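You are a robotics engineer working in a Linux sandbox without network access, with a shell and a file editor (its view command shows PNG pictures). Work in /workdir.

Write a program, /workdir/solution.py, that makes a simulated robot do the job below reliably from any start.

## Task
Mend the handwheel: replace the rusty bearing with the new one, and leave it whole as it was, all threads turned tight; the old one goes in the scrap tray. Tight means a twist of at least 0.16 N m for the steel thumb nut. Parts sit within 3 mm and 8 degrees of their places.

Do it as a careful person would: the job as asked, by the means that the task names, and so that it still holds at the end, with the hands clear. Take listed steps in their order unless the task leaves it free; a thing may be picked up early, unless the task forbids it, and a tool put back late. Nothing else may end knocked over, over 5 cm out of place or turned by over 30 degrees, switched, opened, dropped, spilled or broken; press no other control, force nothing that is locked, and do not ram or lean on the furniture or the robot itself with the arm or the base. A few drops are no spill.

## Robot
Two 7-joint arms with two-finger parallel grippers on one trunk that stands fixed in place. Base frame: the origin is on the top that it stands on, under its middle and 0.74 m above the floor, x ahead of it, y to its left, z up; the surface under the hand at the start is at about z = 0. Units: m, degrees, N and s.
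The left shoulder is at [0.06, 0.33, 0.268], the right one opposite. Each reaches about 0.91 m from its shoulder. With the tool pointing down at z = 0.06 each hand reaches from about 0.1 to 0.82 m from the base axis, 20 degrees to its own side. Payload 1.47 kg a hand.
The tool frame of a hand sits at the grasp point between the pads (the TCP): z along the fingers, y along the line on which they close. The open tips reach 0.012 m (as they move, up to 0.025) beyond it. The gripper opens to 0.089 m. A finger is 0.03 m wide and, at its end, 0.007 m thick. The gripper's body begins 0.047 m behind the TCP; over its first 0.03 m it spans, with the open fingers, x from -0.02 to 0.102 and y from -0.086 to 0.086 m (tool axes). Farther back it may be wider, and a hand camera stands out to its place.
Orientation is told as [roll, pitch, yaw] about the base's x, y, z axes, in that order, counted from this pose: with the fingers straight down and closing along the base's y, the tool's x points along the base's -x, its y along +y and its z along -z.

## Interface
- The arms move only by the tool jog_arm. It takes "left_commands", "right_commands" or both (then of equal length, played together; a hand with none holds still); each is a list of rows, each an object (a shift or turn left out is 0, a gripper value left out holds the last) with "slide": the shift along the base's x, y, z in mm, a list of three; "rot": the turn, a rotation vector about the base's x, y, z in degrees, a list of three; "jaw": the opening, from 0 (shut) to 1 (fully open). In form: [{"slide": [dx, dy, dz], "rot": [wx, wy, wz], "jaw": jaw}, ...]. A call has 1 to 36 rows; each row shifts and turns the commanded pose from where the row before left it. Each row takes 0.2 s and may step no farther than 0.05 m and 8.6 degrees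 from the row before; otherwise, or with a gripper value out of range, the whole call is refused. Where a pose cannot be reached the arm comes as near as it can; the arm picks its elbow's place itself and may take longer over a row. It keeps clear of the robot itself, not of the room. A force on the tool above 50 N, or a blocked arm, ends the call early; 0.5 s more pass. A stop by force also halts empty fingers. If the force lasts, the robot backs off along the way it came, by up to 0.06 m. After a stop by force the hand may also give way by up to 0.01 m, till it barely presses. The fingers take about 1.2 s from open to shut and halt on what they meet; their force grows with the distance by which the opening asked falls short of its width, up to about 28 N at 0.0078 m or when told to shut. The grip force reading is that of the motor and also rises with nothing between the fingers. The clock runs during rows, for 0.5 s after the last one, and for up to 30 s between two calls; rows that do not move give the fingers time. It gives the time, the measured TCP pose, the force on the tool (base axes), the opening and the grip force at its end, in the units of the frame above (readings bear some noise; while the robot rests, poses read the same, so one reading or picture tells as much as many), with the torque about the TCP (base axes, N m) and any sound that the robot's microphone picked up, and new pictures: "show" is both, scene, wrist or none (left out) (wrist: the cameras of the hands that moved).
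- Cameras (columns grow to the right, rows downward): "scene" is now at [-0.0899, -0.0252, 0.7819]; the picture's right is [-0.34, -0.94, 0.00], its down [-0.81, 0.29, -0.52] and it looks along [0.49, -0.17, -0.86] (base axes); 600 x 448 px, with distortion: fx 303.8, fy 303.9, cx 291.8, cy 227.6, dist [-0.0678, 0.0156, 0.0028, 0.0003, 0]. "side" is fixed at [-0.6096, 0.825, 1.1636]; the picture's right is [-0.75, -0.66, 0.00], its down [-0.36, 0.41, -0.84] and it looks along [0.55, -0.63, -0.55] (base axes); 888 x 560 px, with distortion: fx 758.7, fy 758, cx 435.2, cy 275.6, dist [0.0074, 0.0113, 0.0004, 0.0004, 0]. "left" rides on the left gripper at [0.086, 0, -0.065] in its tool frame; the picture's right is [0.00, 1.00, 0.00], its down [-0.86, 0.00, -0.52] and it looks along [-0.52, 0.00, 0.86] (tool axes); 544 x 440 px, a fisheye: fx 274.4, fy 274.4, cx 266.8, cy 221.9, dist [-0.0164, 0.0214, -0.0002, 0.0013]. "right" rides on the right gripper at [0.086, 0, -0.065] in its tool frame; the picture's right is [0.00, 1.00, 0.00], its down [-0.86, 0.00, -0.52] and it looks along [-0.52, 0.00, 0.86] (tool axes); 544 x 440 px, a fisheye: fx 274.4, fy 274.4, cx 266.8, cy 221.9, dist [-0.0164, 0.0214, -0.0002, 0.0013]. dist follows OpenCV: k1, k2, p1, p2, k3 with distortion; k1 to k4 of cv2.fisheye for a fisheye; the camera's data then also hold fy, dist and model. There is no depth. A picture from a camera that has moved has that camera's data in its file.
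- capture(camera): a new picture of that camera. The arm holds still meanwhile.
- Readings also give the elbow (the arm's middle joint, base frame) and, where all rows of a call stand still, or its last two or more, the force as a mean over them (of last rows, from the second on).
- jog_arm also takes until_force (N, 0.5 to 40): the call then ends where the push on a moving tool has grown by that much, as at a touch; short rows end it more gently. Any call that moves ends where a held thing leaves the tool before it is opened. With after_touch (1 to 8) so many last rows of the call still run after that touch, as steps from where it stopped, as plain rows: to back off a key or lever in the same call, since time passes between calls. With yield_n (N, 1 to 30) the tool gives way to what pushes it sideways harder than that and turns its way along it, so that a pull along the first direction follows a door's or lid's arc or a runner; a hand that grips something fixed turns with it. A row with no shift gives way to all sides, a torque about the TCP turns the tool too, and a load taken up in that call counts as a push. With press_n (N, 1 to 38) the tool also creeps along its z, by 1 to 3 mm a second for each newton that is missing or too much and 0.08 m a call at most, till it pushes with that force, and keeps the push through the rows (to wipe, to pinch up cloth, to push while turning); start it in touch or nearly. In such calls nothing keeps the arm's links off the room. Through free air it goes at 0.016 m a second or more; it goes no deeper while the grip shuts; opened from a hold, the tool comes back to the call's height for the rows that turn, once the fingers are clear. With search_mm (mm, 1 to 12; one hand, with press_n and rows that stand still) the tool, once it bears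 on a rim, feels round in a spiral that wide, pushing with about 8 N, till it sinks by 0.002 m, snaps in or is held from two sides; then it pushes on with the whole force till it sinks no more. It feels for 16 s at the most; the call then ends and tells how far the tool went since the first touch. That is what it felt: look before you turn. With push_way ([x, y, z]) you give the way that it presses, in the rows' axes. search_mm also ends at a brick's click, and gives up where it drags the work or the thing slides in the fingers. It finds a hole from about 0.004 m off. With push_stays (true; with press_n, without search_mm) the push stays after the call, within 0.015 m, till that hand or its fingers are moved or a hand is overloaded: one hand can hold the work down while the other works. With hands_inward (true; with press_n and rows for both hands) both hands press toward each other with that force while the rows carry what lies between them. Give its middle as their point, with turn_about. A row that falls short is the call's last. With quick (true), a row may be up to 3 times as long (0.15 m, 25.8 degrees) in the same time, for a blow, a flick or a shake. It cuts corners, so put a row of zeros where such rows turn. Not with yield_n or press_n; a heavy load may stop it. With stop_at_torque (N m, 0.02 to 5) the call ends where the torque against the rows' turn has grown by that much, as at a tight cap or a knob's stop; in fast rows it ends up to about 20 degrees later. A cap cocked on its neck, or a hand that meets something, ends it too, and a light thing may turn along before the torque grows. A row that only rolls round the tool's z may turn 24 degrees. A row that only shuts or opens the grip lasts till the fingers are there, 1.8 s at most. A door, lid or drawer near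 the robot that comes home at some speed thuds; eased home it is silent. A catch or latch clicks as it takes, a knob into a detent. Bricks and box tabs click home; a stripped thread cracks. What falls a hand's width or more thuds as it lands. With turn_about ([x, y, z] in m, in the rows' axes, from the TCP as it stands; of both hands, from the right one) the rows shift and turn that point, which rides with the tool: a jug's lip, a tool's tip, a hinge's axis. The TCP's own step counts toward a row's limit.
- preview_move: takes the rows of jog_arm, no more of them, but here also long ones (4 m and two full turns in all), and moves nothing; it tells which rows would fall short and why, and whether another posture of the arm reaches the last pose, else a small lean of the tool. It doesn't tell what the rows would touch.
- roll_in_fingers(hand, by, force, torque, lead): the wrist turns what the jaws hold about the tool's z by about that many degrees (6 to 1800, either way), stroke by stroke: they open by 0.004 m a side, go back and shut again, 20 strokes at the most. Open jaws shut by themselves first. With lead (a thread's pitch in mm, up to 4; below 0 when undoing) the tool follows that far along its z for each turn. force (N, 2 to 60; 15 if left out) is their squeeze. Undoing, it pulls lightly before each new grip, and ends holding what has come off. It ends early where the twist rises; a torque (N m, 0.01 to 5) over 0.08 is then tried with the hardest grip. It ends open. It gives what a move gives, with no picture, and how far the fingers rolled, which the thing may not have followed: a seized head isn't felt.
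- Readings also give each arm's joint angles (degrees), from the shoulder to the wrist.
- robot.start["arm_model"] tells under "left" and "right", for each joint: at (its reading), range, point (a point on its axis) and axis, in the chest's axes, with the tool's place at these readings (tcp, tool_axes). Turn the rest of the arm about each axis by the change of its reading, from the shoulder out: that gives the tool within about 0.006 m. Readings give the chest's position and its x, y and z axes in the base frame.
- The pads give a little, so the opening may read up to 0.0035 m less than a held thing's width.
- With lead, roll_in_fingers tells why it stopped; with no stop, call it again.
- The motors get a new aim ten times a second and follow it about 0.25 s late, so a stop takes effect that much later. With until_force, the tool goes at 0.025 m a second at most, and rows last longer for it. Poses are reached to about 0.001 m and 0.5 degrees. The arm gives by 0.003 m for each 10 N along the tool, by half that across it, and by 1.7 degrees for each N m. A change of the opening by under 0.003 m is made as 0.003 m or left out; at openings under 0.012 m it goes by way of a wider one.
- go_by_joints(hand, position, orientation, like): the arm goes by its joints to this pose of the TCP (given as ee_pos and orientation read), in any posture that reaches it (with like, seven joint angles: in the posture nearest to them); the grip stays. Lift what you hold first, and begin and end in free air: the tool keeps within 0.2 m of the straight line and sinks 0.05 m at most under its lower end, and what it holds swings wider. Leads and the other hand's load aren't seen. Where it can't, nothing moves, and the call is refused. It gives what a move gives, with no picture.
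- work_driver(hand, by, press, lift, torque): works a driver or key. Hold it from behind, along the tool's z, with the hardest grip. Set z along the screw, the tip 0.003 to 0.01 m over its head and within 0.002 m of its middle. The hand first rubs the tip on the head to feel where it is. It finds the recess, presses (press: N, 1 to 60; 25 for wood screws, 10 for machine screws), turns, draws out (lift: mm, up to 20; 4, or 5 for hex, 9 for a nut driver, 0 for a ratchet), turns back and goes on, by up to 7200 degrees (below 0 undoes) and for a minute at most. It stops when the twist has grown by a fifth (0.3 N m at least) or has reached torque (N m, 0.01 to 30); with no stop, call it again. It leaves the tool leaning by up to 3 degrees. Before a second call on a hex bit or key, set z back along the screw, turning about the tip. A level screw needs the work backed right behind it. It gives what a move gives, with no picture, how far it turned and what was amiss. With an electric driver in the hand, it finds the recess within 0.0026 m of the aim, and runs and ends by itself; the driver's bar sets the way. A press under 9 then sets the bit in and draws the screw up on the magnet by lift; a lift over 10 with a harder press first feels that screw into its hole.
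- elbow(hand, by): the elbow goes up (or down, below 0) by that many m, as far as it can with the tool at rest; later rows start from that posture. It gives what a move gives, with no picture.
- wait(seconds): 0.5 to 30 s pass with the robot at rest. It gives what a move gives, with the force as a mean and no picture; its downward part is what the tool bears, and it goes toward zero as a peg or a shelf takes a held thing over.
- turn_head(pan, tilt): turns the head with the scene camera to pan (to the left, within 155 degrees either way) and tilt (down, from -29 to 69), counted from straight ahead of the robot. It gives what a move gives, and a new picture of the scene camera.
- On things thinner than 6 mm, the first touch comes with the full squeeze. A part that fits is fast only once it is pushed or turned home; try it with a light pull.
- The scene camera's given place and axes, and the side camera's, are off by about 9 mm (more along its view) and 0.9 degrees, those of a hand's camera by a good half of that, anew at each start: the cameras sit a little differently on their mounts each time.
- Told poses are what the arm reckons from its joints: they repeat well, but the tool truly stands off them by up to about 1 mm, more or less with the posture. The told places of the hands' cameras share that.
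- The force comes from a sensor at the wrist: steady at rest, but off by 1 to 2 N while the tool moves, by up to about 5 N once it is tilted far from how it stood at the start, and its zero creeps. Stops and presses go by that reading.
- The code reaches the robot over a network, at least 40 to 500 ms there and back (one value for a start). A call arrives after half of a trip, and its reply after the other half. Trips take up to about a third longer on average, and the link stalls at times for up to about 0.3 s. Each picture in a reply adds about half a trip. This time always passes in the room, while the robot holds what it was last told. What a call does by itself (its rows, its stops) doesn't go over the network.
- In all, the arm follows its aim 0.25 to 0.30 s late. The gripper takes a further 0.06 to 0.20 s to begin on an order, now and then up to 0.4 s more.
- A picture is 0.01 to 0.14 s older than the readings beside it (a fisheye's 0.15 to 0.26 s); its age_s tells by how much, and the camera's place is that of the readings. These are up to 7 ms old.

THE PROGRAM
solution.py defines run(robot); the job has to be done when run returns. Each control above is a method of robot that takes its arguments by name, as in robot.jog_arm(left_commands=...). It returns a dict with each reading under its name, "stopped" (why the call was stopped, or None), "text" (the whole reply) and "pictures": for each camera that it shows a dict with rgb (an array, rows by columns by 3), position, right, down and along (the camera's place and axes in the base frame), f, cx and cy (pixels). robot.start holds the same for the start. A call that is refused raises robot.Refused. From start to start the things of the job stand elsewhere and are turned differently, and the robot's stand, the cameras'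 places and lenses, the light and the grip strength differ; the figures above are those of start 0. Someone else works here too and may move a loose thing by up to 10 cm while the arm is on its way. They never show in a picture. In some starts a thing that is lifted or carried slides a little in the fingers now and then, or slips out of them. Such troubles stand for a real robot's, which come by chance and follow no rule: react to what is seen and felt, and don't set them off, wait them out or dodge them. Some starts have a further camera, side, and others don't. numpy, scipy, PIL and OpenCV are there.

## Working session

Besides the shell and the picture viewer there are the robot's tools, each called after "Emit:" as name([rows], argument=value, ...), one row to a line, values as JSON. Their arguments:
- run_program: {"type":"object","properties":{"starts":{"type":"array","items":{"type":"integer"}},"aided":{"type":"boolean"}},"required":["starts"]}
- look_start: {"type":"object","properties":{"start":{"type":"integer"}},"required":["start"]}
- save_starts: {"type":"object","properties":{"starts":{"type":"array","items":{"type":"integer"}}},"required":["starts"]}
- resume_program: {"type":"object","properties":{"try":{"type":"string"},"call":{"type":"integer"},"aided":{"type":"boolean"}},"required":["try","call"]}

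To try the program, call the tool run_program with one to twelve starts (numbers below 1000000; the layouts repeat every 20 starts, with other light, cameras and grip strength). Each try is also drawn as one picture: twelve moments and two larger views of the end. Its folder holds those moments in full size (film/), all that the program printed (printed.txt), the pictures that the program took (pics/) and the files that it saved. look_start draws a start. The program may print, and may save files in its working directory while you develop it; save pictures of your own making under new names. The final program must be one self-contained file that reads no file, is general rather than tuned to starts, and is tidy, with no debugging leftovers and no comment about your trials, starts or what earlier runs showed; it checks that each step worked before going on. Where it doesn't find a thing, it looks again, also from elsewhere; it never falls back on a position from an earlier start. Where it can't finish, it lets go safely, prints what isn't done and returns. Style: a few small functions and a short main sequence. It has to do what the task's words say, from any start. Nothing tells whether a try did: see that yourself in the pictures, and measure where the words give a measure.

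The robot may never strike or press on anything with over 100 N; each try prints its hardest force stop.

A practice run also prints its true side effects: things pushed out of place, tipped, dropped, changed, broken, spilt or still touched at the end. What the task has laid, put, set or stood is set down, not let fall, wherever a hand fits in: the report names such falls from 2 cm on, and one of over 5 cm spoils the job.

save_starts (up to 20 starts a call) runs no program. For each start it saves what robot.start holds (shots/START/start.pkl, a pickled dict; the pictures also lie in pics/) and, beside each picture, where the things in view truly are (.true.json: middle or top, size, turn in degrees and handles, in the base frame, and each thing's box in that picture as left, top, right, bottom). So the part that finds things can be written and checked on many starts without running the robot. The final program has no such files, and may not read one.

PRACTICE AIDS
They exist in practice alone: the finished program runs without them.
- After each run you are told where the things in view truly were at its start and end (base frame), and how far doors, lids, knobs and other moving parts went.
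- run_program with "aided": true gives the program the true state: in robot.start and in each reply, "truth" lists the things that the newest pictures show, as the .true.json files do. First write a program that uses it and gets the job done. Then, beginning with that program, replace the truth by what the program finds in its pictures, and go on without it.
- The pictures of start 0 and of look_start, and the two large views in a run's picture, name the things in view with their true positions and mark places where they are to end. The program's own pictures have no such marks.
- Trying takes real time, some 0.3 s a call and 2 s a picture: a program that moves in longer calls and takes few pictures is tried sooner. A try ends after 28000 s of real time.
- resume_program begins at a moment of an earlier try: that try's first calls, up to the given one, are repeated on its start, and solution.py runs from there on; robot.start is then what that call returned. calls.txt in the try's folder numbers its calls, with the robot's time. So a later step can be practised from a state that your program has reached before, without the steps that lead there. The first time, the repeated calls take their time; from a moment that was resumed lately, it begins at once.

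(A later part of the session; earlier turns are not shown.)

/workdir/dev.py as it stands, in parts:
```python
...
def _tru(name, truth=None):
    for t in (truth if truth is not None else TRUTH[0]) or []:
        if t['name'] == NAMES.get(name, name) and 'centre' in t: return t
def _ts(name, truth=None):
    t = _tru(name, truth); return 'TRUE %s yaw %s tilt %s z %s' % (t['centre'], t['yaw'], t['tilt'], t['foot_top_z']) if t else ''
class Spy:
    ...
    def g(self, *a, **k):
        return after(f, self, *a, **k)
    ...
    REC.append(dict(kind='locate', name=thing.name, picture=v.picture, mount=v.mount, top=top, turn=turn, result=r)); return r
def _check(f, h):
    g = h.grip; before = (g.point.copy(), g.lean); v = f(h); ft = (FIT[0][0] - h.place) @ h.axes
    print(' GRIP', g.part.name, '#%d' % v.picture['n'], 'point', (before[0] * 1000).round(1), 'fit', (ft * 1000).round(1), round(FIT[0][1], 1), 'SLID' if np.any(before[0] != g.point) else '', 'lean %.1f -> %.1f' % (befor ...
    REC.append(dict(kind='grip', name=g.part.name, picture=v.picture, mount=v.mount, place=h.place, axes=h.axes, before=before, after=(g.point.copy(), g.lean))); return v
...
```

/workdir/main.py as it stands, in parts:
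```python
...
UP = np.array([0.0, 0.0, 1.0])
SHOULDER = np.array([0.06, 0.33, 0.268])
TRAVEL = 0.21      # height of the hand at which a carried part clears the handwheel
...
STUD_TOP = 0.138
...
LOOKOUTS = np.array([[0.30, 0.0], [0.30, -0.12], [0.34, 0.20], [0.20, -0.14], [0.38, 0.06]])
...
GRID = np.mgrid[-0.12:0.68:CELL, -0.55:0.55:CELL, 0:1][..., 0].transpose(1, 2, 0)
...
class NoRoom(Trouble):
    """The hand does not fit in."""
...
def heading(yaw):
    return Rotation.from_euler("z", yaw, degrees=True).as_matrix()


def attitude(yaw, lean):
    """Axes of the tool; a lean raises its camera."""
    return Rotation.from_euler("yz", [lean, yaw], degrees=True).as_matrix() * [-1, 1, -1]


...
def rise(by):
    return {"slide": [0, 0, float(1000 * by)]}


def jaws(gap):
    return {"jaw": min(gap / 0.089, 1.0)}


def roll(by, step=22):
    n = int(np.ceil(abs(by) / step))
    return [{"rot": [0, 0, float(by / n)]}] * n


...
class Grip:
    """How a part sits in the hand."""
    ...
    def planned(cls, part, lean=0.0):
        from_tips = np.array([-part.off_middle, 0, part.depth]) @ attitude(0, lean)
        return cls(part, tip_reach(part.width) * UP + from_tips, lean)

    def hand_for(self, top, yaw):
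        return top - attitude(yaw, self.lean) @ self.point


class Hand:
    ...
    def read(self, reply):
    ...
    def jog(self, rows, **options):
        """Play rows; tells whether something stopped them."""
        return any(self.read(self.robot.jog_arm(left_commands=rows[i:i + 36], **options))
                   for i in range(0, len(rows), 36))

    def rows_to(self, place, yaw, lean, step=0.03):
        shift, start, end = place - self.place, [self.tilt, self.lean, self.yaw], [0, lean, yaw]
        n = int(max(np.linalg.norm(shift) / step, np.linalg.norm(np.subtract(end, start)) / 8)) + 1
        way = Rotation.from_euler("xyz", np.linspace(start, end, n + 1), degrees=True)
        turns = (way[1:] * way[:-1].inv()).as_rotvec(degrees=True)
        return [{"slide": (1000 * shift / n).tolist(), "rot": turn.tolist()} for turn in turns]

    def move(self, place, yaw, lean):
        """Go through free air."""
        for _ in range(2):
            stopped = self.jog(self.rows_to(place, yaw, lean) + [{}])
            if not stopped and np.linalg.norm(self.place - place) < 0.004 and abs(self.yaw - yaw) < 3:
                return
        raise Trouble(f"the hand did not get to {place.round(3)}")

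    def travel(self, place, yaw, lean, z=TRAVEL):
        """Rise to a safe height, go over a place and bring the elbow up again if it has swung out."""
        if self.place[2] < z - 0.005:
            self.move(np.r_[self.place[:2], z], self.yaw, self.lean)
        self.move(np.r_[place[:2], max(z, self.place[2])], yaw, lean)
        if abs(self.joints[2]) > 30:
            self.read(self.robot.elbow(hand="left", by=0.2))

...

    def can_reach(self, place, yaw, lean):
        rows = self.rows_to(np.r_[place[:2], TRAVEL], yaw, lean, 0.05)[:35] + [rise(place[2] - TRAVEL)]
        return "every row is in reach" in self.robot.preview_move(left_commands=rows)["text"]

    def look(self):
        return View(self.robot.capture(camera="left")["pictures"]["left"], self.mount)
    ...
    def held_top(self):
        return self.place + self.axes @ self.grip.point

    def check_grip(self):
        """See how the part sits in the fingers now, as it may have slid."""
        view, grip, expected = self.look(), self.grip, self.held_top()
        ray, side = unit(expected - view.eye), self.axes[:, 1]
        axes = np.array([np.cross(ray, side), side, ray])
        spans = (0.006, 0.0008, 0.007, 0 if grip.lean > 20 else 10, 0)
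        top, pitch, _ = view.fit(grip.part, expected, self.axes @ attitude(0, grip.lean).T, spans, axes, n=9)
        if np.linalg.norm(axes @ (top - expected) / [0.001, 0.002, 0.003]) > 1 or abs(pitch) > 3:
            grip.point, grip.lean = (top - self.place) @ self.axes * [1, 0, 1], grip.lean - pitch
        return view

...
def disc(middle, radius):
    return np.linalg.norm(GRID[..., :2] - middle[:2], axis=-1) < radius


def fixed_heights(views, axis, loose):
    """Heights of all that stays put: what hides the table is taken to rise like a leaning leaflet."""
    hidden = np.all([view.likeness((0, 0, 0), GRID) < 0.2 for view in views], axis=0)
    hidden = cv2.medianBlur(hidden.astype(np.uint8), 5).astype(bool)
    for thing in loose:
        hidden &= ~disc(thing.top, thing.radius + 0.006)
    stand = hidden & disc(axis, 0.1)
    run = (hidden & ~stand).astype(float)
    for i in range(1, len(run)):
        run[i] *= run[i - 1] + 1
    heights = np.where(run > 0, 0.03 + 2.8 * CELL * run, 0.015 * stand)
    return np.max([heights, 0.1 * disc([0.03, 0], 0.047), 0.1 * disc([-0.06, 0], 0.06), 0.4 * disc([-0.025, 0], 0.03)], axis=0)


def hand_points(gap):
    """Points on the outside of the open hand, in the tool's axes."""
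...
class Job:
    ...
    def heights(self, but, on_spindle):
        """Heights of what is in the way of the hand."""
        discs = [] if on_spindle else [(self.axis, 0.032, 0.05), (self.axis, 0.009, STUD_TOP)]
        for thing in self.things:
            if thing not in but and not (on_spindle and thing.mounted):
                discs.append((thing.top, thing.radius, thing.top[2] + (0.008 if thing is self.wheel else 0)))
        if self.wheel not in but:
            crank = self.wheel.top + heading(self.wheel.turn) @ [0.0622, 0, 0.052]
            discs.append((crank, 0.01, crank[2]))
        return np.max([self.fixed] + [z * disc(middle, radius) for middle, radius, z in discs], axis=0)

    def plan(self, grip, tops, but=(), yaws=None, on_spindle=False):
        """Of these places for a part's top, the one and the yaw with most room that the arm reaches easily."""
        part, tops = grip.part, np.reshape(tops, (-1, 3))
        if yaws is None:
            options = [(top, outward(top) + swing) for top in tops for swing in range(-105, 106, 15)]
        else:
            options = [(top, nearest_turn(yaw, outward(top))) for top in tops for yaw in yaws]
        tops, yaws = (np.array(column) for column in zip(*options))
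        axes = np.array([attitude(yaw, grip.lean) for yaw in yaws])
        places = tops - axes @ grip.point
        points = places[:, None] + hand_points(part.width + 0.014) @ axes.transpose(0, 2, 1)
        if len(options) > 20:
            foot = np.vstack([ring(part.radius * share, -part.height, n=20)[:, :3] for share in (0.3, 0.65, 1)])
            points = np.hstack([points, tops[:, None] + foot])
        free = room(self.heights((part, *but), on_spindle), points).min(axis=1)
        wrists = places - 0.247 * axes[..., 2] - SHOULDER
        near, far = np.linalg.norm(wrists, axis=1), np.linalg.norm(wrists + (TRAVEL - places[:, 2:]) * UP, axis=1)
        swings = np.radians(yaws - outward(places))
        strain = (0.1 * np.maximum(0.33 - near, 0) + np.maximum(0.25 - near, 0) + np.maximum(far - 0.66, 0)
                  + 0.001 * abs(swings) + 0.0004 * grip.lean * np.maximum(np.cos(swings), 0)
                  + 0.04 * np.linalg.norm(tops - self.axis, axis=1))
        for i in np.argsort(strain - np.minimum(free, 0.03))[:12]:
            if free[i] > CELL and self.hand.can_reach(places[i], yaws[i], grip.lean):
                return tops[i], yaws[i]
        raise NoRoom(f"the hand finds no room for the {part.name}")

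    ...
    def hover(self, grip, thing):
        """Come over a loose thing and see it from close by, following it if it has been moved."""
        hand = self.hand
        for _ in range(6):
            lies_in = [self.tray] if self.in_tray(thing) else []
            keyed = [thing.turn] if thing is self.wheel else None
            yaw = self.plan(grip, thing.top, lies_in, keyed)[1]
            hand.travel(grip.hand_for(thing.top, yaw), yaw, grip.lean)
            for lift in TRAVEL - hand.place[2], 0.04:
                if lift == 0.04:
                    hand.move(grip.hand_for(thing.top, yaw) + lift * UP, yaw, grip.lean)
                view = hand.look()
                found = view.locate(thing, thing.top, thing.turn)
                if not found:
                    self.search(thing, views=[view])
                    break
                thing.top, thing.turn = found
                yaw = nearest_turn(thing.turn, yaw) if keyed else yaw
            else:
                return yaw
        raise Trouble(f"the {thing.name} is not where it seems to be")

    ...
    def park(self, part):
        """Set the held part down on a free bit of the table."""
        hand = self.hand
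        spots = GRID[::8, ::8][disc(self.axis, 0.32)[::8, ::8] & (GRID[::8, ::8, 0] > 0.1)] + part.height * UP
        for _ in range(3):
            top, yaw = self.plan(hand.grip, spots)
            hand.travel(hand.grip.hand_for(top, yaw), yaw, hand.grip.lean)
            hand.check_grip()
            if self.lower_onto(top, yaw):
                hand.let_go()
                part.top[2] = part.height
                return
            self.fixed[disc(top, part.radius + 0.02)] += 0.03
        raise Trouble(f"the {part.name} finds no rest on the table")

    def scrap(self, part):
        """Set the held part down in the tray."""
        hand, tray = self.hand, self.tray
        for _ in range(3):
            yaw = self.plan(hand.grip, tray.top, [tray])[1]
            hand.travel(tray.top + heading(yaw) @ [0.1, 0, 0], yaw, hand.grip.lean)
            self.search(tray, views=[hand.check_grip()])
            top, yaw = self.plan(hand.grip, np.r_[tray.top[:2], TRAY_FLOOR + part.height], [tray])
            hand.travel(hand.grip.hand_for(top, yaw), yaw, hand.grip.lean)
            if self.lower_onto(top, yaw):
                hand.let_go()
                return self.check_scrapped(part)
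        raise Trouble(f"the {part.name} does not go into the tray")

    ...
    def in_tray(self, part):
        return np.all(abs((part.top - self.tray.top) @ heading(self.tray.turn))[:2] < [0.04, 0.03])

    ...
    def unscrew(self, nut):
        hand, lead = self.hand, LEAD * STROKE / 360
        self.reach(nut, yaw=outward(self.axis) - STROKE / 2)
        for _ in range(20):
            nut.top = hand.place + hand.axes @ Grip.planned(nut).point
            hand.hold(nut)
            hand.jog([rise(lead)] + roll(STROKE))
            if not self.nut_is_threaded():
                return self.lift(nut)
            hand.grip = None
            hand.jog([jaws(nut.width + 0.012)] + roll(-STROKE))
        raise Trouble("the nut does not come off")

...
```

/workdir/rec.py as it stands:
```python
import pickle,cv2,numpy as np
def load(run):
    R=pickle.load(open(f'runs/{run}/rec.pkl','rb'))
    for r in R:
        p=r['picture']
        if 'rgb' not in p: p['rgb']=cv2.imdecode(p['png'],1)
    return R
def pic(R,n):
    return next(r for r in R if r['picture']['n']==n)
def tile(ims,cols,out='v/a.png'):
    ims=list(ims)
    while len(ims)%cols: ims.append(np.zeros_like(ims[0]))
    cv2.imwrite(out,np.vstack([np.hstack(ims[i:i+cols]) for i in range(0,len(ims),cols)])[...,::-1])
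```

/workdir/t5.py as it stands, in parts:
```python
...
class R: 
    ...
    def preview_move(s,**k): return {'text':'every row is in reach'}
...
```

```bash
cd /workdir && python3 t9.py 012_start0 012_start18 012_start3 | tr -s ' ' | sed 's/\[ /[/g'
```

```text
nut
art0#78 err[-1.1 1.7 -0.9] tilt 2/0 nopitch[0.5 -0.4 1.2] prior[-0.1 0.1 1.2]
art0#305 err[-1.9 -1.6 -1.7] tilt 3/0 nopitch[-1.1 -1. -0.4] prior[-0.7 -0.5 -0.5]
art0#307 err[-2.1 -3.2 0.1] tilt 11/0 nopitch[1. 0.1 1.5] prior[0.1 -0.7 0.4]
rt18#80 err[-1.4 1.2 -1.4] tilt 2/0 nopitch[-0.1 -0.7 0.6] prior[-0.3 -0.6 -0.1]
rt18#323 err[-1.6 -2.1 -1.6] tilt 4/0 nopitch[1. 0.2 1.3] prior[0.2 -0.4 0.2]
rt18#325 err[-3.9 -3.6 -3.4] tilt 4/3 nopitch[-0.2 -0.2 0.6] prior[-0.4 -0.3 0.1]
art3#79 err[0.7 2.2 -1.1] tilt 2/0 nopitch[0.3 0.4 0.4] prior[0. -0.5 0.2]
art3#287 err[-0.7 -2. -1.4] tilt 5/0 nopitch[0.3 -0.2 0.1] prior[0.6 0.6 0.1]
art3#289 err[-1.3 -2.2 -1.8] tilt 2/3 nopitch[-0.3 -0.2 0.4] prior[-0.2 0.2 0.1]
washer
art0#94 err[-1.1 1. -1. ] tilt 3/0 nopitch[-0.3 -0.2 0.4] prior[0.1 -0.5 -0.6]
art0#286 err[-1.3 0.6 -0.1] tilt 2/0 nopitch[-0. 0.1 1.4] prior[-0.4 0.3 0.3]
art0#288 err[-1. 0.1 -0.1] tilt 2/0 nopitch[-0.1 -0.2 1. ] prior[-0.5 -0.1 0.2]
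rt18#96 err[-1.1 0.3 -0.5] tilt 1/0 nopitch[-0.7 0.1 -0.1] prior[-0.3 0.5 0.4]
rt18#302 err[-0.6 0.1 -0.1] tilt 1/1 nopitch[0.1 -0.1 0.5] prior[-0.4 0.1 -0.1]
rt18#304 err[-0.7 0.3 -0.4] tilt 2/1 nopitch[-0.1 0. 0.3] prior[-0.7 0.5 -0.2]
art3#96 err[2. 2.1 -1.8] tilt 5/0 nopitch[0.4 1.2 0.2] prior[-0.9 0.1 0.9]
art3#268 err[-0.9 0.1 -0.3] tilt 1/0 nopitch[-0.4 -0. 0.2] prior[-0.4 0.7 -0.3]
art3#270 err[-0.7 0.3 -0.7] tilt 1/0 nopitch[-0.4 0.2 -0.1] prior[-0.2 0.7 -0.5]
wheel
art0#111 err[0.3 -0.2 -0. ] tilt 1/0 nopitch[0.3 0.2 -0.1] prior[0.3 1.1 0.2]
art0#266 err[-0.3 -0.2 -0.2] tilt 1/0 nopitch[0.1 -0.2 -0.1] prior[0.4 -0.3 0.1]
art0#268 err[-0.1 -0.2 -0.5] tilt 0/0 nopitch[0.1 -0.2 -0.4] prior[0.4 -0.3 0.2]
rt18#112 err[0.3 -0.3 -1. ] tilt 1/1 nopitch[0.1 -0.8 -1.1] prior[-0.3 0.1 -0.8]
rt18#264 err[0.1 0. -0.9] tilt 0/0 nopitch[0.3 -0. -0.7] prior[-0.2 0.2 0.1]
rt18#266 err[-0.4 -0.1 -1. ] tilt 1/0 nopitch[-0.1 0. -0.5] prior[-0.6 -0.2 0.3]
art3#112 err[-0.7 -0.6 -0.4] tilt 1/0 nopitch[-0.8 -0.4 -0.3] prior[0. -0.4 -1. ]
art3#248 err[-0.2 0.5 0.4] tilt 0/0 nopitch[-0.1 0.5 0.5] prior[-0.5 -0.4 0.4]
art3#250 err[0.4 0.7 -0.3] tilt 1/0 nopitch[0.4 0.7 -0.3] prior[0.2 0.5 -0.6]
dial
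art0#128 err[0. -0.1 0.5] tilt 0/0 nopitch[0. -0.1 0.5] prior[-0. -0.4 -0.3]
art0#246 err[0.1 -0.1 0.6] tilt 0/0 nopitch[0.2 -0.1 0.6] prior[-0. 0.1 0.3]
art0#248 err[-0.1 0.3 0.5] tilt 1/0 nopitch[0.1 0. 0.8] prior[0.2 0.1 0.1]
rt18#128 err[-0.6 0.5 0.5] tilt 0/0 nopitch[-0.6 0.5 0.5] prior[-0.8 0.2 0.3]
rt18#244 err[-0.5 0.4 -0.5] tilt 1/0 nopitch[-0.4 0.1 -0.2] prior[-0.2 0.4 -0.4]
rt18#246 err[-0.6 -0.2 -0.1] tilt 0/0 nopitch[-0.5 -0.3 0.1] prior[-0.4 0.5 -0.5]
art3#129 err[0.5 0.8 0.2] tilt 1/0 nopitch[0.1 0.3 0.6] prior[0.8 0.8 -0.5]
art3#226 err[-0.6 0.7 -0.2] tilt 1/0 nopitch[-0.4 0.5 0.1] prior[-0.3 1. -0.8]
art3#228 err[-0.2 0.9 -0.4] tilt 1/0 nopitch[0.1 0.6 -0.2] prior[-0.1 0.8 -1.2]
collar
art0#144 err[-2. 1.6 -1.3] tilt 3/0 nopitch[-1.6 0.8 -0.4] prior[-1. -0.6 0. ]
art0#208 err[-0.7 2.1 -1.2] tilt 4/0 nopitch[-0.4 1.2 -0.2] prior[0.2 0.1 0. ]
art0#210 err[-1. 2.1 -1.8] tilt 0/4 nopitch[-0.5 1.1 -0.6] prior[-0.1 -0.2 0.2]
art0#222 err[-1.2 1.3 -0.7] tilt 7/3 nopitch[-0.6 -0.3 0.9] prior[0.3 -1.8 -1.4]
art0#224 err[-0.6 1.9 -1.7] tilt 3/1 nopitch[0. -0. 1.2] prior[1. -1.6 -2. ]
rt18#145 err[-1.1 1.5 -0.8] tilt 2/0 nopitch[-0.5 0.8 0.2] prior[0.5 -0.5 0.3]
rt18#222 err[0.7 2.1 -2. ] tilt 4/0 nopitch[0.1 1.4 -0.9] prior[-0.7 0.1 1.4]
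rt18#224 err[1.7 2.5 -2.9] tilt 7/3 nopitch[0.7 1.4 -1.4] prior[-0.2 0.1 0.6]
art3#145 err[-0.8 2. -0.7] tilt 2/1 nopitch[-0.8 1.4 -0.2] prior[-0.4 0.8 0.9]
art3#204 err[-1.3 0.7 -0.4] tilt 2/0 nopitch[-0.8 0.1 0.4] prior[-0.6 0.2 0.3]
art3#206 err[-0.7 1.3 -1.4] tilt 1/3 nopitch[-0. 0.6 -0.2] prior[0.3 0.5 -0.7]
rusty bearing
art0#161 err[-0.6 0. -0.7] tilt 3/0 nopitch[-0.6 0. -0.6] prior[-0.2 0. -0.7]
rt18#167 err[-0.2 -0. -0.3] tilt 3/0 nopitch[-0.1 -0.2 0.6] prior[-1.3 -1.4 1.1]
art3#163 err[0.5 1.3 0.3] tilt 4/0 nopitch[0.6 1.4 0.1] prior[0.4 0.8 0.4]
new bearing
art0#188 err[1.1 0.1 0.2] tilt 6/0 nopitch[0.7 -0.1 0.5] prior[1.3 0.2 0.7]
art0#190 err[0.8 0. -0.3] tilt 6/0 nopitch[0.3 -0.2 0.1] prior[0.8 -0.1 0.2]
rt18#191 err[0.7 0.5 -0.5] tilt 7/0 nopitch[0.1 0.4 -1.1] prior[-0.9 -0.1 0.1]
rt18#193 err[1.3 0.5 -0.5] tilt 6/0 nopitch[0.8 0.2 -1. ] prior[-0.2 -0.3 0.6]
art3#184 err[0.9 0.7 0.4] tilt 6/0 nopitch[0.4 0.4 0.9] prior[0.6 0.6 0.8]
art3#186 err[1.5 0.4 -0.1] tilt 6/0 nopitch[1. 0.1 0.8] prior[1.1 0.1 0.8]
```

```bash
cd /workdir && python3 - <<'E'
s=open('main.py').read()
def rep(a,b):
    global s
    assert s.count(a)==1,(s.count(a),a)
    s=s.replace(a,b)
rep("0 if grip.lean > 20 else 10, 0)","0 if grip.part.round else 10, 0)")
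rep("[0.001, 0.002, 0.003]) > 1 or abs(pitch) > 3:","[0.0012, 0.002, 0.003]) > 1 or abs(pitch) > 2:")
rep('''    def rows_to(self, place, yaw, lean, step=0.03):
        shift, start, end = place - self.place, [self.tilt, self.lean, self.yaw], [0, lean, yaw]
        n = int(max(np.linalg.norm(shift) / step, np.linalg.norm(np.subtract(end, start)) / 8)) + 1
        way = Rotation.from_euler("xyz", np.linspace(start, end, n + 1), degrees=True)
        turns = (way[1:] * way[:-1].inv()).as_rotvec(degrees=True)
        return [{"slide": (1000 * shift / n).tolist(), "rot": turn.tolist()} for turn in turns]

''','''    def rows_via(self, poses, step=0.03, angle=8):
        """Rows that lead through poses of place, yaw and lean."""
        rows, at, start = [], self.place, [self.tilt, self.lean, self.yaw]
        for place, yaw, lean in poses:
            end = np.array([0, lean, yaw])
            n = int(max(np.linalg.norm(place - at) / step, np.linalg.norm(end - start) / angle)) + 1
            way = Rotation.from_euler("xyz", np.linspace(start, end, n + 1), degrees=True)
            rows += [{"slide": (1000 * (place - at) / n).tolist(), "rot": turn.tolist()}
                     for turn in (way[1:] * way[:-1].inv()).as_rotvec(degrees=True)]
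            at, start = place, end
        return rows

''')
rep("self.jog(self.rows_to(place, yaw, lean) + [{}])","self.jog(self.rows_via([(place, yaw, lean)]) + [{}])")
rep('''    def travel(self, place, yaw, lean, z=TRAVEL):
        """Rise to a safe height, go over a place and bring the elbow up again if it has swung out."""
        if self.place[2] < z - 0.005:
            self.move(np.r_[self.place[:2], z], self.yaw, self.lean)
        self.move(np.r_[place[:2], max(z, self.place[2])], yaw, lean)
        if abs(self.joints[2]) > 30:
''','''    def route(self, place, yaw, lean, z=TRAVEL):
        """Poses that lead at a safe height to over a place, if need be turning at the open middle of the bench.

        Empty if the arm cannot follow them and then go down to that place.
        """
        z = max(z, self.place[2])
        up, hub = [(np.r_[self.place[:2], z], self.yaw, self.lean)], np.r_[LOOKOUTS[0], z]
        for via in [], [(hub, self.yaw, self.lean), (hub, yaw, lean)]:
            poses = up + via + [(np.r_[place[:2], z], yaw, lean)]
            rows = self.rows_via(poses + [(place, yaw, lean)], 0.1, 30)
            if "every row is in reach" in self.robot.preview_move(left_commands=rows)["text"]:
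                return poses[int(self.place[2] > z - 0.005):]
        return []

    def travel(self, place, yaw, lean, z=TRAVEL):
        """Go over a place, and bring the elbow up again if it has swung out."""
        poses = self.route(np.r_[place[:2], z], yaw, lean, z)
        if not poses:
            raise NoRoom(f"the arm finds no way to {place.round(3)}")
        for pose in poses:
            self.move(*pose)
        if abs(self.joints[2]) > 36:
''')
rep('''    def can_reach(self, place, yaw, lean):
        rows = self.rows_to(np.r_[place[:2], TRAVEL], yaw, lean, 0.05)[:35] + [rise(place[2] - TRAVEL)]
        return "every row is in reach" in self.robot.preview_move(left_commands=rows)["text"]

''','')
rep("self.hand.can_reach(places[i], yaws[i], grip.lean)","self.hand.route(places[i], yaws[i], grip.lean)")
rep('''        hidden &= ~disc(thing.top, thing.radius + 0.006)
''','''        hidden &= ~disc(thing.top, thing.radius + 0.012)
    hidden &= ~box([-0.02, 0], 0, [0.1, 0.06])
''')
rep('''0.1 * disc([0.03, 0], 0.047), 0.1 * disc([-0.06, 0], 0.06), 0.4 * disc([-0.025, 0], 0.03)]''','''0.1 * box([-0.025, 0], 0, [0.1, 0.045]), 0.4 * box([-0.06, 0], 0, [0.07, 0.02])]''')
rep('''def fixed_heights(views''','''def box(middle, turn, half):
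    return np.all(abs((GRID[..., :2] - middle[:2]) @ heading(turn)[:2, :2]) < half, axis=-1)


def fixed_heights(views''')
rep('''        for thing in self.things:
            if thing not in but and not (on_spindle and thing.mounted):
                discs.append((thing.top, thing.radius, thing.top[2] + (0.008 if thing is self.wheel else 0)))
        if self.wheel not in but:
            crank = self.wheel.top + heading(self.wheel.turn) @ [0.0622, 0, 0.052]
            discs.append((crank, 0.01, crank[2]))
        return np.max([self.fixed] + [z * disc(middle, radius) for middle, radius, z in discs], axis=0)
''','''        for part in self.things[:-1]:
            if part is not but and not (on_spindle and part.mounted):
                discs.append((part.top, part.radius, part.top[2] + (0.008 if part is self.wheel else 0)))
        if self.wheel is not but:
            crank = self.wheel.top + heading(self.wheel.turn) @ [0.0622, 0, 0.052]
            discs.append((crank, 0.01, crank[2]))
        walls = box(tray.top, tray.turn, [0.056, 0.046]) & ~box(tray.top, tray.turn, [0.049, 0.039])
        return np.max([self.fixed, tray.height * walls, *(z * disc(middle, radius) for middle, radius, z in discs)], axis=0)
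''')
rep('''        discs = [] if on_spindle else [(self.axis, 0.032, 0.05), (self.axis, 0.009, STUD_TOP)]
''','''        tray, discs = self.tray, [] if on_spindle else [(self.axis, 0.032, 0.05), (self.axis, 0.009, STUD_TOP)]
''')
rep("def plan(self, grip, tops, but=(), yaws=None, on_spindle=False):","def plan(self, grip, tops, yaws=None, on_spindle=False):")
rep("self.heights((part, *but), on_spindle)","self.heights(part, on_spindle)")
rep("hand_points(part.width + 0.014)","hand_points(part.width + 0.012)")
rep('''            lies_in = [self.tray] if self.in_tray(thing) else []
''','')
rep("self.plan(grip, thing.top, lies_in, keyed)","self.plan(grip, thing.top, keyed)")
rep('''            yaw = self.plan(hand.grip, tray.top, [tray])[1]
''','''            yaw = self.plan(hand.grip, tray.top)[1]
''')
rep("TRAY_FLOOR + part.height], [tray])","TRAY_FLOOR + part.height])")
rep('''        spots = GRID[::8, ::8][disc(self.axis, 0.32)[::8, ::8] & (GRID[::8, ::8, 0] > 0.1)] + part.height * UP
''','''        region = disc(self.axis, 0.32) & (GRID[..., 0] > 0.1) & ~disc(SHOULDER * [1, -1, 1], 0.24) & ~disc(self.tray.top, 0.07)
        spots = GRID[::8, ::8][region[::8, ::8]] + part.height * UP
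''')
rep('''        hand.grip = None
        for _ in range(20):
            hand.jog([jaws(nut.width + 0.012)] + roll(middle''','''        top, hand.grip = np.r_[self.axis[:2], hand.held_top()[2]], None
        hand.jog([jaws(nut.width + 0.012)])
        hand.move(Grip.planned(nut).hand_for(top, 0), hand.yaw, 0)
        for _ in range(20):
            hand.jog([jaws(nut.width + 0.012)] + roll(middle''')
open('main.py','w').write(s)
d=open('dev.py').read()
d=d.replace("'top', h.held_top(), _ts(g.part.name))","'top', h.held_top(), _ts(g.part.name), _inhand(h, g, before))")
d=d.replace("def _check(f, h):","""def _inhand(h, g, before):
    t = _tru(g.part.name)
    if not t: return ''
    mid = before[0] + attitude(0, before[1]).T @ [0, 0, -g.part.height / 2 if g.part.round else 0.0172]
    d = ((t['centre'] - h.place) @ h.axes - mid) * 1000
    return 'OFF %s%s' % (d.round(1), ' BIG' if np.linalg.norm(d) > 2 or t['tilt'] > 2 else '')
def _check(f, h):""")
open('dev.py','w').write(d)
E
cat main.py dev.py > solution.py; python3 -c "import solution"; rm -f log.txt
```

```text
(no output)
```

Emit:
run_program(starts=[1,2,4,6,7,8,9,10,11,12,13,14], aided=true)

```text
start 1: the program ran to its end; ended at 345 s after 214 calls; force stops 0; side effects: none; picture: runs/013_start1/film.png
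truly, at the start (base frame, m): new bearing middle [0.222, -0.287, 0.007], turned -160.0 degrees; graduated dial middle [0.232, -0.08, 0.086], turned -90.0 degrees; red handwheel middle [0.232, -0.08, 0.13], turned -90.0 degrees; brass washer middle [0.232, -0.08, 0.125], turned -90.0 degrees; steel thumb nut middle [0.232, -0.08, 0.136], turned -90.0 degrees; rusty bearing middle [0.232, -0.08, 0.057], turned -90.0 degrees; scrap tray top [0.402, -0.27, 0.004], turned 90.0 degrees; scrap tray middle [0.402, -0.27, 0.012], turned -90.0 degrees; handwheel leaflet middle [0.583, -0.143, 0.133], turned -93.0 degrees
truly, at the end (base frame, m): new bearing middle [0.222, -0.287, 0.007], turned -160.0 degrees; black collar middle [0.12, -0.071, 0.006], turned -74.0 degrees; graduated dial middle [0.32, -0.17, 0.01], turned -100.0 degrees; red handwheel middle [0.36, 0.031, 0.034], turned 45.0 degrees; brass washer middle [0.28, -0.23, 0.003], turned -137.0 degrees; steel thumb nut middle [0.379, -0.111, 0.009], turned -161.0 degrees; rusty bearing middle [0.179, 0.049, 0.007], turned -90.0 degrees; scrap tray top [0.402, -0.27, 0.004], turned 90.0 degrees; brass gear middle [0.192, 0.31, 0.012], turned -90.0 degrees; short spacer middle [0.282, 0.295, 0.012], turned -90.0 degrees
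the nut slipped out of the fingers
Stopped: the arm finds no way to [ 0.302 -0.268  0.024]. Not done: scrap the rusty bearing, put on the new bearing, put on the collar, put on the dial, put on the wheel, put on the washer, start the nut, tighten the nut.

start 2: the program ran to its end; ended at 765 s after 369 calls; force stops 0; side effects: none; picture: runs/013_start2/film.png
truly, at the start (base frame, m): new bearing middle [0.364, -0.016, 0.007], turned 108.0 degrees; graduated dial middle [0.282, 0.07, 0.086], turned -90.0 degrees; red handwheel middle [0.282, 0.07, 0.13], turned -90.0 degrees; brass washer middle [0.282, 0.07, 0.125], turned -90.0 degrees; steel thumb nut middle [0.282, 0.07, 0.136], turned -90.0 degrees; rusty bearing middle [0.282, 0.07, 0.057], turned -90.0 degrees; scrap tray top [0.452, -0.12, 0.004], turned 90.0 degrees; handwheel leaflet middle [0.548, 0.182, 0.133], turned -89.0 degrees; scrap tray middle [0.452, -0.12, 0.012], turned -90.0 degrees
truly, at the end (base frame, m): new bearing middle [0.282, 0.07, 0.057], turned -72.0 degrees; graduated dial middle [0.282, 0.07, 0.086], turned -90.0 degrees; red handwheel middle [0.282, 0.07, 0.13], turned -90.0 degrees; brass washer middle [0.283, 0.07, 0.125], turned -92.0 degrees; steel thumb nut middle [0.282, 0.07, 0.136], turned -35.0 degrees; rusty bearing middle [0.453, -0.119, 0.011], turned 60.0 degrees; scrap tray top [0.452, -0.12, 0.004], turned 90.0 degrees; handwheel leaflet middle [0.548, 0.182, 0.133], turned -89.0 degrees; scrap tray middle [0.452, -0.12, 0.012], turned -90.0 degrees

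start 4: the program ran to its end; ended at 510 s after 319 calls; force stops 0; side effects: none; picture: runs/013_start4/film.png
truly, at the start (base frame, m): new bearing middle [0.092, -0.037, 0.007], turned -113.0 degrees; graduated dial middle [0.232, 0.12, 0.086], turned -90.0 degrees; red handwheel middle [0.232, 0.12, 0.13], turned -90.0 degrees; brass washer middle [0.232, 0.12, 0.125], turned -90.0 degrees; steel thumb nut middle [0.232, 0.12, 0.136], turned -90.0 degrees; rusty bearing middle [0.232, 0.12, 0.057], turned -90.0 degrees; scrap tray top [0.257, -0.097, 0.004], turned 34.0 degrees; scrap tray middle [0.257, -0.097, 0.012], turned -146.0 degrees; handwheel leaflet middle [0.482, 0.126, 0.133], turned -85.0 degrees
truly, at the end (base frame, m): new bearing middle [0.232, 0.12, 0.057], turned -79.0 degrees; black collar middle [0.232, 0.12, 0.07], turned -92.0 degrees; graduated dial middle [0.34, -0.17, 0.01], turned -85.0 degrees; red handwheel middle [0.3, 0.41, 0.034], turned 3.0 degrees; brass washer middle [0.34, -0.03, 0.003], turned 133.0 degrees; steel thumb nut middle [0.18, -0.03, 0.009], turned -156.0 degrees; rusty bearing middle [0.257, -0.096, 0.011], turned 165.0 degrees; scrap tray top [0.257, -0.097, 0.004], turned 34.0 degrees; scrap tray middle [0.257, -0.097, 0.012], turned -146.0 degrees; handwheel leaflet middle [0.482, 0.126, 0.133], turned -85.0 degrees
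the nut slipped out of the fingers
Stopped: the dial is not where it seems to be. Not done: put on the dial, put on the wheel, put on the washer, start the nut, tighten the nut.

start 6: the program ran to its end; ended at 634 s after 378 calls; force stops 0; side effects: none; picture: runs/013_start6/film.png
truly, at the start (base frame, m): new bearing middle [0.238, -0.01, 0.007], turned -114.0 degrees; black collar middle [0.282, 0.07, 0.07], turned -90.0 degrees; graduated dial middle [0.282, 0.07, 0.086], turned -90.0 degrees; red handwheel middle [0.282, 0.07, 0.13], turned -90.0 degrees; brass washer middle [0.282, 0.07, 0.125], turned -90.0 degrees; steel thumb nut middle [0.282, 0.07, 0.136], turned -90.0 degrees; rusty bearing middle [0.282, 0.07, 0.057], turned -90.0 degrees; scrap tray top [0.452, -0.12, 0.004], turned 90.0 degrees; scrap tray middle [0.452, -0.12, 0.012], turned -90.0 degrees; handwheel leaflet middle [0.623, 0.062, 0.133], turned -88.0 degrees; short spacer middle [0.332, 0.445, 0.012], turned -90.0 degrees
truly, at the end (base frame, m): new bearing middle [0.282, 0.07, 0.057], turned 79.0 degrees; black collar middle [0.282, 0.07, 0.07], turned -91.0 degrees; graduated dial middle [0.282, 0.07, 0.086], turned -92.0 degrees; red handwheel middle [0.282, 0.07, 0.13], turned -91.0 degrees; brass washer middle [0.282, 0.069, 0.125], turned -91.0 degrees; steel thumb nut middle [0.282, 0.07, 0.136], turned -43.0 degrees; rusty bearing middle [0.452, -0.121, 0.011], turned 45.0 degrees; scrap tray top [0.452, -0.12, 0.004], turned 90.0 degrees; scrap tray middle [0.452, -0.12, 0.012], turned -90.0 degrees; handwheel leaflet middle [0.623, 0.062, 0.133], turned -88.0 degrees
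the fingers did not get round the wheel

start 7: the program ran to its end; ended at 692 s after 445 calls; force stops 0; side effects: none; picture: runs/013_start7/film.png
truly, at the start (base frame, m): new bearing middle [0.218, -0.161, 0.007], turned -73.0 degrees; graduated dial middle [0.232, 0.12, 0.086], turned -90.0 degrees; red handwheel middle [0.232, 0.12, 0.13], turned -90.0 degrees; brass washer middle [0.232, 0.12, 0.125], turned -90.0 degrees; steel thumb nut middle [0.232, 0.12, 0.136], turned -90.0 degrees; rusty bearing middle [0.232, 0.12, 0.057], turned -90.0 degrees; scrap tray top [0.402, -0.07, 0.004], turned 90.0 degrees; handwheel leaflet middle [0.524, 0.23, 0.133], turned -102.0 degrees; scrap tray middle [0.402, -0.07, 0.012], turned -90.0 degrees
truly, at the end (base frame, m): new bearing middle [0.232, 0.12, 0.057], turned 113.0 degrees; graduated dial middle [0.232, 0.12, 0.086], turned -96.0 degrees; red handwheel middle [0.232, 0.12, 0.13], turned -90.0 degrees; brass washer middle [0.161, -0.031, 0.003], turned -120.0 degrees; steel thumb nut middle [0.242, -0.031, 0.009], turned -172.0 degrees; rusty bearing middle [0.398, -0.082, 0.011], turned 83.0 degrees; scrap tray top [0.402, -0.071, 0.004], turned 90.0 degrees; scrap tray middle [0.402, -0.071, 0.012], turned -90.0 degrees
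the rusty bearing slipped out of the fingers
the collar slipped out of the fingers
the collar slipped out of the fingers
Stopped: the washer is not where it seems to be. Not done: put on the washer, start the nut, tighten the nut.

start 8: the program ran to its end; ended at 698 s after 373 calls; force stops 0; side effects: none; picture: runs/013_start8/film.png
truly, at the start (base frame, m): new bearing middle [0.357, -0.009, 0.007], turned 178.0 degrees; graduated dial middle [0.282, 0.07, 0.086], turned -90.0 degrees; red handwheel middle [0.282, 0.07, 0.13], turned -90.0 degrees; brass washer middle [0.282, 0.07, 0.125], turned -90.0 degrees; steel thumb nut middle [0.282, 0.07, 0.136], turned -90.0 degrees; rusty bearing middle [0.282, 0.07, 0.057], turned -90.0 degrees; scrap tray top [0.452, -0.12, 0.004], turned 90.0 degrees; handwheel leaflet middle [0.538, 0.188, 0.133], turned -90.0 degrees; scrap tray middle [0.452, -0.12, 0.012], turned -90.0 degrees; short spacer middle [0.332, 0.445, 0.012], turned -90.0 degrees
truly, at the end (base frame, m): new bearing middle [0.282, 0.07, 0.057], turned -3.0 degrees; graduated dial middle [0.282, 0.07, 0.086], turned -91.0 degrees; red handwheel middle [0.282, 0.07, 0.13], turned -90.0 degrees; brass washer middle [0.282, 0.07, 0.125], turned -91.0 degrees; steel thumb nut middle [0.282, 0.07, 0.136], turned -41.0 degrees; rusty bearing middle [0.451, -0.119, 0.011], turned 60.0 degrees; scrap tray top [0.452, -0.12, 0.004], turned 90.0 degrees; handwheel leaflet middle [0.538, 0.188, 0.133], turned -90.0 degrees; scrap tray middle [0.452, -0.12, 0.012], turned -90.0 degrees

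start 9: the program ran to its end; ended at 648 s after 354 calls; force stops 0; side effects: none; picture: runs/013_start9/film.png
truly, at the start (base frame, m): new bearing middle [0.227, -0.042, 0.007], turned 33.0 degrees; graduated dial middle [0.282, 0.07, 0.086], turned -90.0 degrees; red handwheel middle [0.282, 0.07, 0.13], turned -90.0 degrees; brass washer middle [0.282, 0.07, 0.125], turned -90.0 degrees; steel thumb nut middle [0.282, 0.07, 0.136], turned -90.0 degrees; rusty bearing middle [0.282, 0.07, 0.057], turned -90.0 degrees; scrap tray top [0.353, -0.079, 0.004], turned -118.0 degrees; scrap tray middle [0.353, -0.079, 0.012], turned 62.0 degrees; handwheel leaflet middle [0.567, -0.003, 0.133], turned -87.0 degrees
truly, at the end (base frame, m): new bearing middle [0.282, 0.07, 0.057], turned 64.0 degrees; graduated dial middle [0.282, 0.07, 0.086], turned -91.0 degrees; red handwheel middle [0.282, 0.07, 0.13], turned -90.0 degrees; brass washer middle [0.282, 0.069, 0.125], turned -91.0 degrees; steel thumb nut middle [0.282, 0.07, 0.136], turned -45.0 degrees; rusty bearing middle [0.352, -0.079, 0.011], turned 25.0 degrees; scrap tray top [0.353, -0.079, 0.004], turned -118.0 degrees; scrap tray middle [0.353, -0.079, 0.012], turned 62.0 degrees; handwheel leaflet middle [0.567, -0.003, 0.133], turned -87.0 degrees

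start 10: the program ran to its end; ended at 706 s after 406 calls; force stops 0; side effects: none; picture: runs/013_start10/film.png
truly, at the start (base frame, m): new bearing middle [0.372, 0.028, 0.007], turned -74.0 degrees; graduated dial middle [0.282, 0.07, 0.086], turned -90.0 degrees; red handwheel middle [0.282, 0.07, 0.13], turned -90.0 degrees; brass washer middle [0.282, 0.07, 0.125], turned -90.0 degrees; steel thumb nut middle [0.282, 0.07, 0.136], turned -90.0 degrees; rusty bearing middle [0.282, 0.07, 0.057], turned -90.0 degrees; scrap tray top [0.452, -0.12, 0.004], turned 90.0 degrees; scrap tray middle [0.452, -0.12, 0.012], turned -90.0 degrees; handwheel leaflet middle [0.639, 0.143, 0.133], turned -89.0 degrees
truly, at the end (base frame, m): new bearing middle [0.282, 0.07, 0.057], turned -64.0 degrees; graduated dial middle [0.282, 0.07, 0.086], turned -91.0 degrees; red handwheel middle [0.282, 0.07, 0.13], turned -89.0 degrees; brass washer middle [0.282, 0.07, 0.125], turned -75.0 degrees; steel thumb nut middle [0.282, 0.07, 0.136], turned -40.0 degrees; rusty bearing middle [0.451, -0.12, 0.011], turned 45.0 degrees; scrap tray top [0.452, -0.12, 0.004], turned 90.0 degrees; scrap tray middle [0.452, -0.12, 0.012], turned -90.0 degrees; handwheel leaflet middle [0.639, 0.143, 0.133], turned -89.0 degrees
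the fingers missed the collar

start 11: the program ran to its end; ended at 692 s after 356 calls; force stops 0; side effects: none; picture: runs/013_start11/film.png
truly, at the start (base frame, m): new bearing middle [0.282, 0.021, 0.007], turned 25.0 degrees; black collar middle [0.182, 0.07, 0.07], turned -90.0 degrees; graduated dial middle [0.182, 0.07, 0.086], turned -90.0 degrees; red handwheel middle [0.182, 0.07, 0.13], turned -90.0 degrees; brass washer middle [0.182, 0.07, 0.125], turned -90.0 degrees; steel thumb nut middle [0.182, 0.07, 0.136], turned -90.0 degrees; rusty bearing middle [0.182, 0.07, 0.057], turned -90.0 degrees; scrap tray top [0.251, -0.101, 0.004], turned -76.0 degrees; handwheel leaflet middle [0.471, 0.053, 0.133], turned -76.0 degrees; scrap tray middle [0.251, -0.101, 0.012], turned 104.0 degrees
truly, at the end (base frame, m): new bearing middle [0.182, 0.07, 0.057], turned -31.0 degrees; black collar middle [0.182, 0.07, 0.07], turned -89.0 degrees; graduated dial middle [0.182, 0.07, 0.086], turned -90.0 degrees; red handwheel middle [0.182, 0.07, 0.13], turned -88.0 degrees; brass washer middle [0.182, 0.07, 0.125], turned -91.0 degrees; steel thumb nut middle [0.182, 0.07, 0.136], turned -56.0 degrees; rusty bearing middle [0.251, -0.102, 0.011], turned -78.0 degrees; scrap tray top [0.251, -0.101, 0.004], turned -76.0 degrees; scrap tray middle [0.251, -0.101, 0.012], turned 104.0 degrees; handwheel leaflet middle [0.471, 0.053, 0.133], turned -76.0 degrees

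start 12: the program ran to its end; ended at 815 s after 403 calls; force stops 0; side effects: none; picture: runs/013_start12/film.png
truly, at the start (base frame, m): new bearing middle [0.037, -0.175, 0.007], turned -126.0 degrees; graduated dial middle [0.132, 0.02, 0.086], turned -90.0 degrees; red handwheel middle [0.132, 0.02, 0.13], turned -90.0 degrees; brass washer middle [0.132, 0.02, 0.125], turned -90.0 degrees; steel thumb nut middle [0.132, 0.02, 0.136], turned -90.0 degrees; rusty bearing middle [0.132, 0.02, 0.057], turned -90.0 degrees; scrap tray top [0.302, -0.17, 0.004], turned 90.0 degrees; handwheel leaflet middle [0.474, 0.006, 0.133], turned -87.0 degrees; scrap tray middle [0.302, -0.17, 0.012], turned -90.0 degrees
truly, at the end (base frame, m): new bearing middle [0.132, 0.02, 0.057], turned -124.0 degrees; graduated dial middle [0.132, 0.02, 0.086], turned -92.0 degrees; red handwheel middle [0.132, 0.02, 0.13], turned -91.0 degrees; brass washer middle [0.133, 0.02, 0.125], turned -95.0 degrees; steel thumb nut middle [0.132, 0.02, 0.136], turned -37.0 degrees; rusty bearing middle [0.301, -0.17, 0.011], turned 88.0 degrees; scrap tray top [0.302, -0.17, 0.004], turned 90.0 degrees; scrap tray middle [0.302, -0.17, 0.012], turned -90.0 degrees; handwheel leaflet middle [0.474, 0.006, 0.133], turned -87.0 degrees
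the rusty bearing slipped out of the fingers
the washer slipped out of the fingers

start 13: the program ran to its end; ended at 494 s after 286 calls; force stops 0; side effects: none; picture: runs/013_start13/film.png
truly, at the start (base frame, m): new bearing middle [0.386, -0.128, 0.007], turned -171.0 degrees; graduated dial middle [0.282, -0.03, 0.086], turned -90.0 degrees; red handwheel middle [0.282, -0.03, 0.13], turned -90.0 degrees; brass washer middle [0.282, -0.03, 0.125], turned -90.0 degrees; steel thumb nut middle [0.282, -0.03, 0.136], turned -90.0 degrees; rusty bearing middle [0.282, -0.03, 0.057], turned -90.0 degrees; scrap tray top [0.231, -0.184, 0.004], turned 85.0 degrees; handwheel leaflet middle [0.589, 0.053, 0.133], turned -85.0 degrees; scrap tray middle [0.231, -0.184, 0.012], turned -95.0 degrees
truly, at the end (base frame, m): new bearing middle [0.282, -0.03, 0.057], turned 170.0 degrees; black collar middle [0.282, -0.03, 0.07], turned -90.0 degrees; graduated dial middle [0.282, -0.03, 0.086], turned -90.0 degrees; red handwheel middle [0.282, -0.03, 0.13], turned -90.0 degrees; brass washer middle [0.193, -0.062, 0.003], turned -158.0 degrees; steel thumb nut middle [0.341, 0.129, 0.009], turned -141.0 degrees; rusty bearing middle [0.216, -0.191, 0.011], turned -46.0 degrees; scrap tray top [0.224, -0.182, 0.004], turned 83.0 degrees; scrap tray middle [0.224, -0.182, 0.012], turned -97.0 degrees
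Stopped: the hand finds no room for the washer. Not done: put on the washer, start the nut, tighten the nut.

start 14: the program ran to its end; ended at 329 s after 191 calls; force stops 0; side effects: none; picture: runs/013_start14/film.png
truly, at the start (base frame, m): new bearing middle [0.129, -0.178, 0.007], turned -120.0 degrees; graduated dial middle [0.132, 0.02, 0.086], turned -90.0 degrees; red handwheel middle [0.132, 0.02, 0.13], turned -90.0 degrees; brass washer middle [0.132, 0.02, 0.125], turned -90.0 degrees; steel thumb nut middle [0.132, 0.02, 0.136], turned -90.0 degrees; rusty bearing middle [0.132, 0.02, 0.057], turned -90.0 degrees; scrap tray top [0.302, -0.17, 0.004], turned 90.0 degrees; handwheel leaflet middle [0.48, -0.01, 0.133], turned -94.0 degrees; scrap tray middle [0.302, -0.17, 0.012], turned -90.0 degrees
truly, at the end (base frame, m): new bearing middle [0.129, -0.178, 0.007], turned -120.0 degrees; black collar middle [0.24, 0.029, 0.006], turned -148.0 degrees; graduated dial middle [0.18, -0.091, 0.01], turned -133.0 degrees; red handwheel middle [0.28, 0.21, 0.034], turned -44.0 degrees; brass washer middle [0.28, 0.089, 0.003], turned -136.0 degrees; steel thumb nut middle [0.28, -0.029, 0.009], turned -142.0 degrees; rusty bearing middle [0.199, 0.11, 0.007], turned -71.0 degrees; scrap tray top [0.302, -0.17, 0.004], turned 90.0 degrees; handwheel leaflet middle [0.48, -0.01, 0.133], turned -94.0 degrees; short spacer middle [0.182, 0.395, 0.012], turned -90.0 degrees; scrap tray middle [0.302, -0.17, 0.012], turned -90.0 degrees; brass gear middle [0.092, 0.41, 0.012], turned -90.0 degrees
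Stopped: the hand did not get to [ 0.291 -0.171  0.062]. Not done: scrap the rusty bearing, put on the new bearing, put on the collar, put on the dial, put on the wheel, put on the washer, start the nut, tighten the nut.
```

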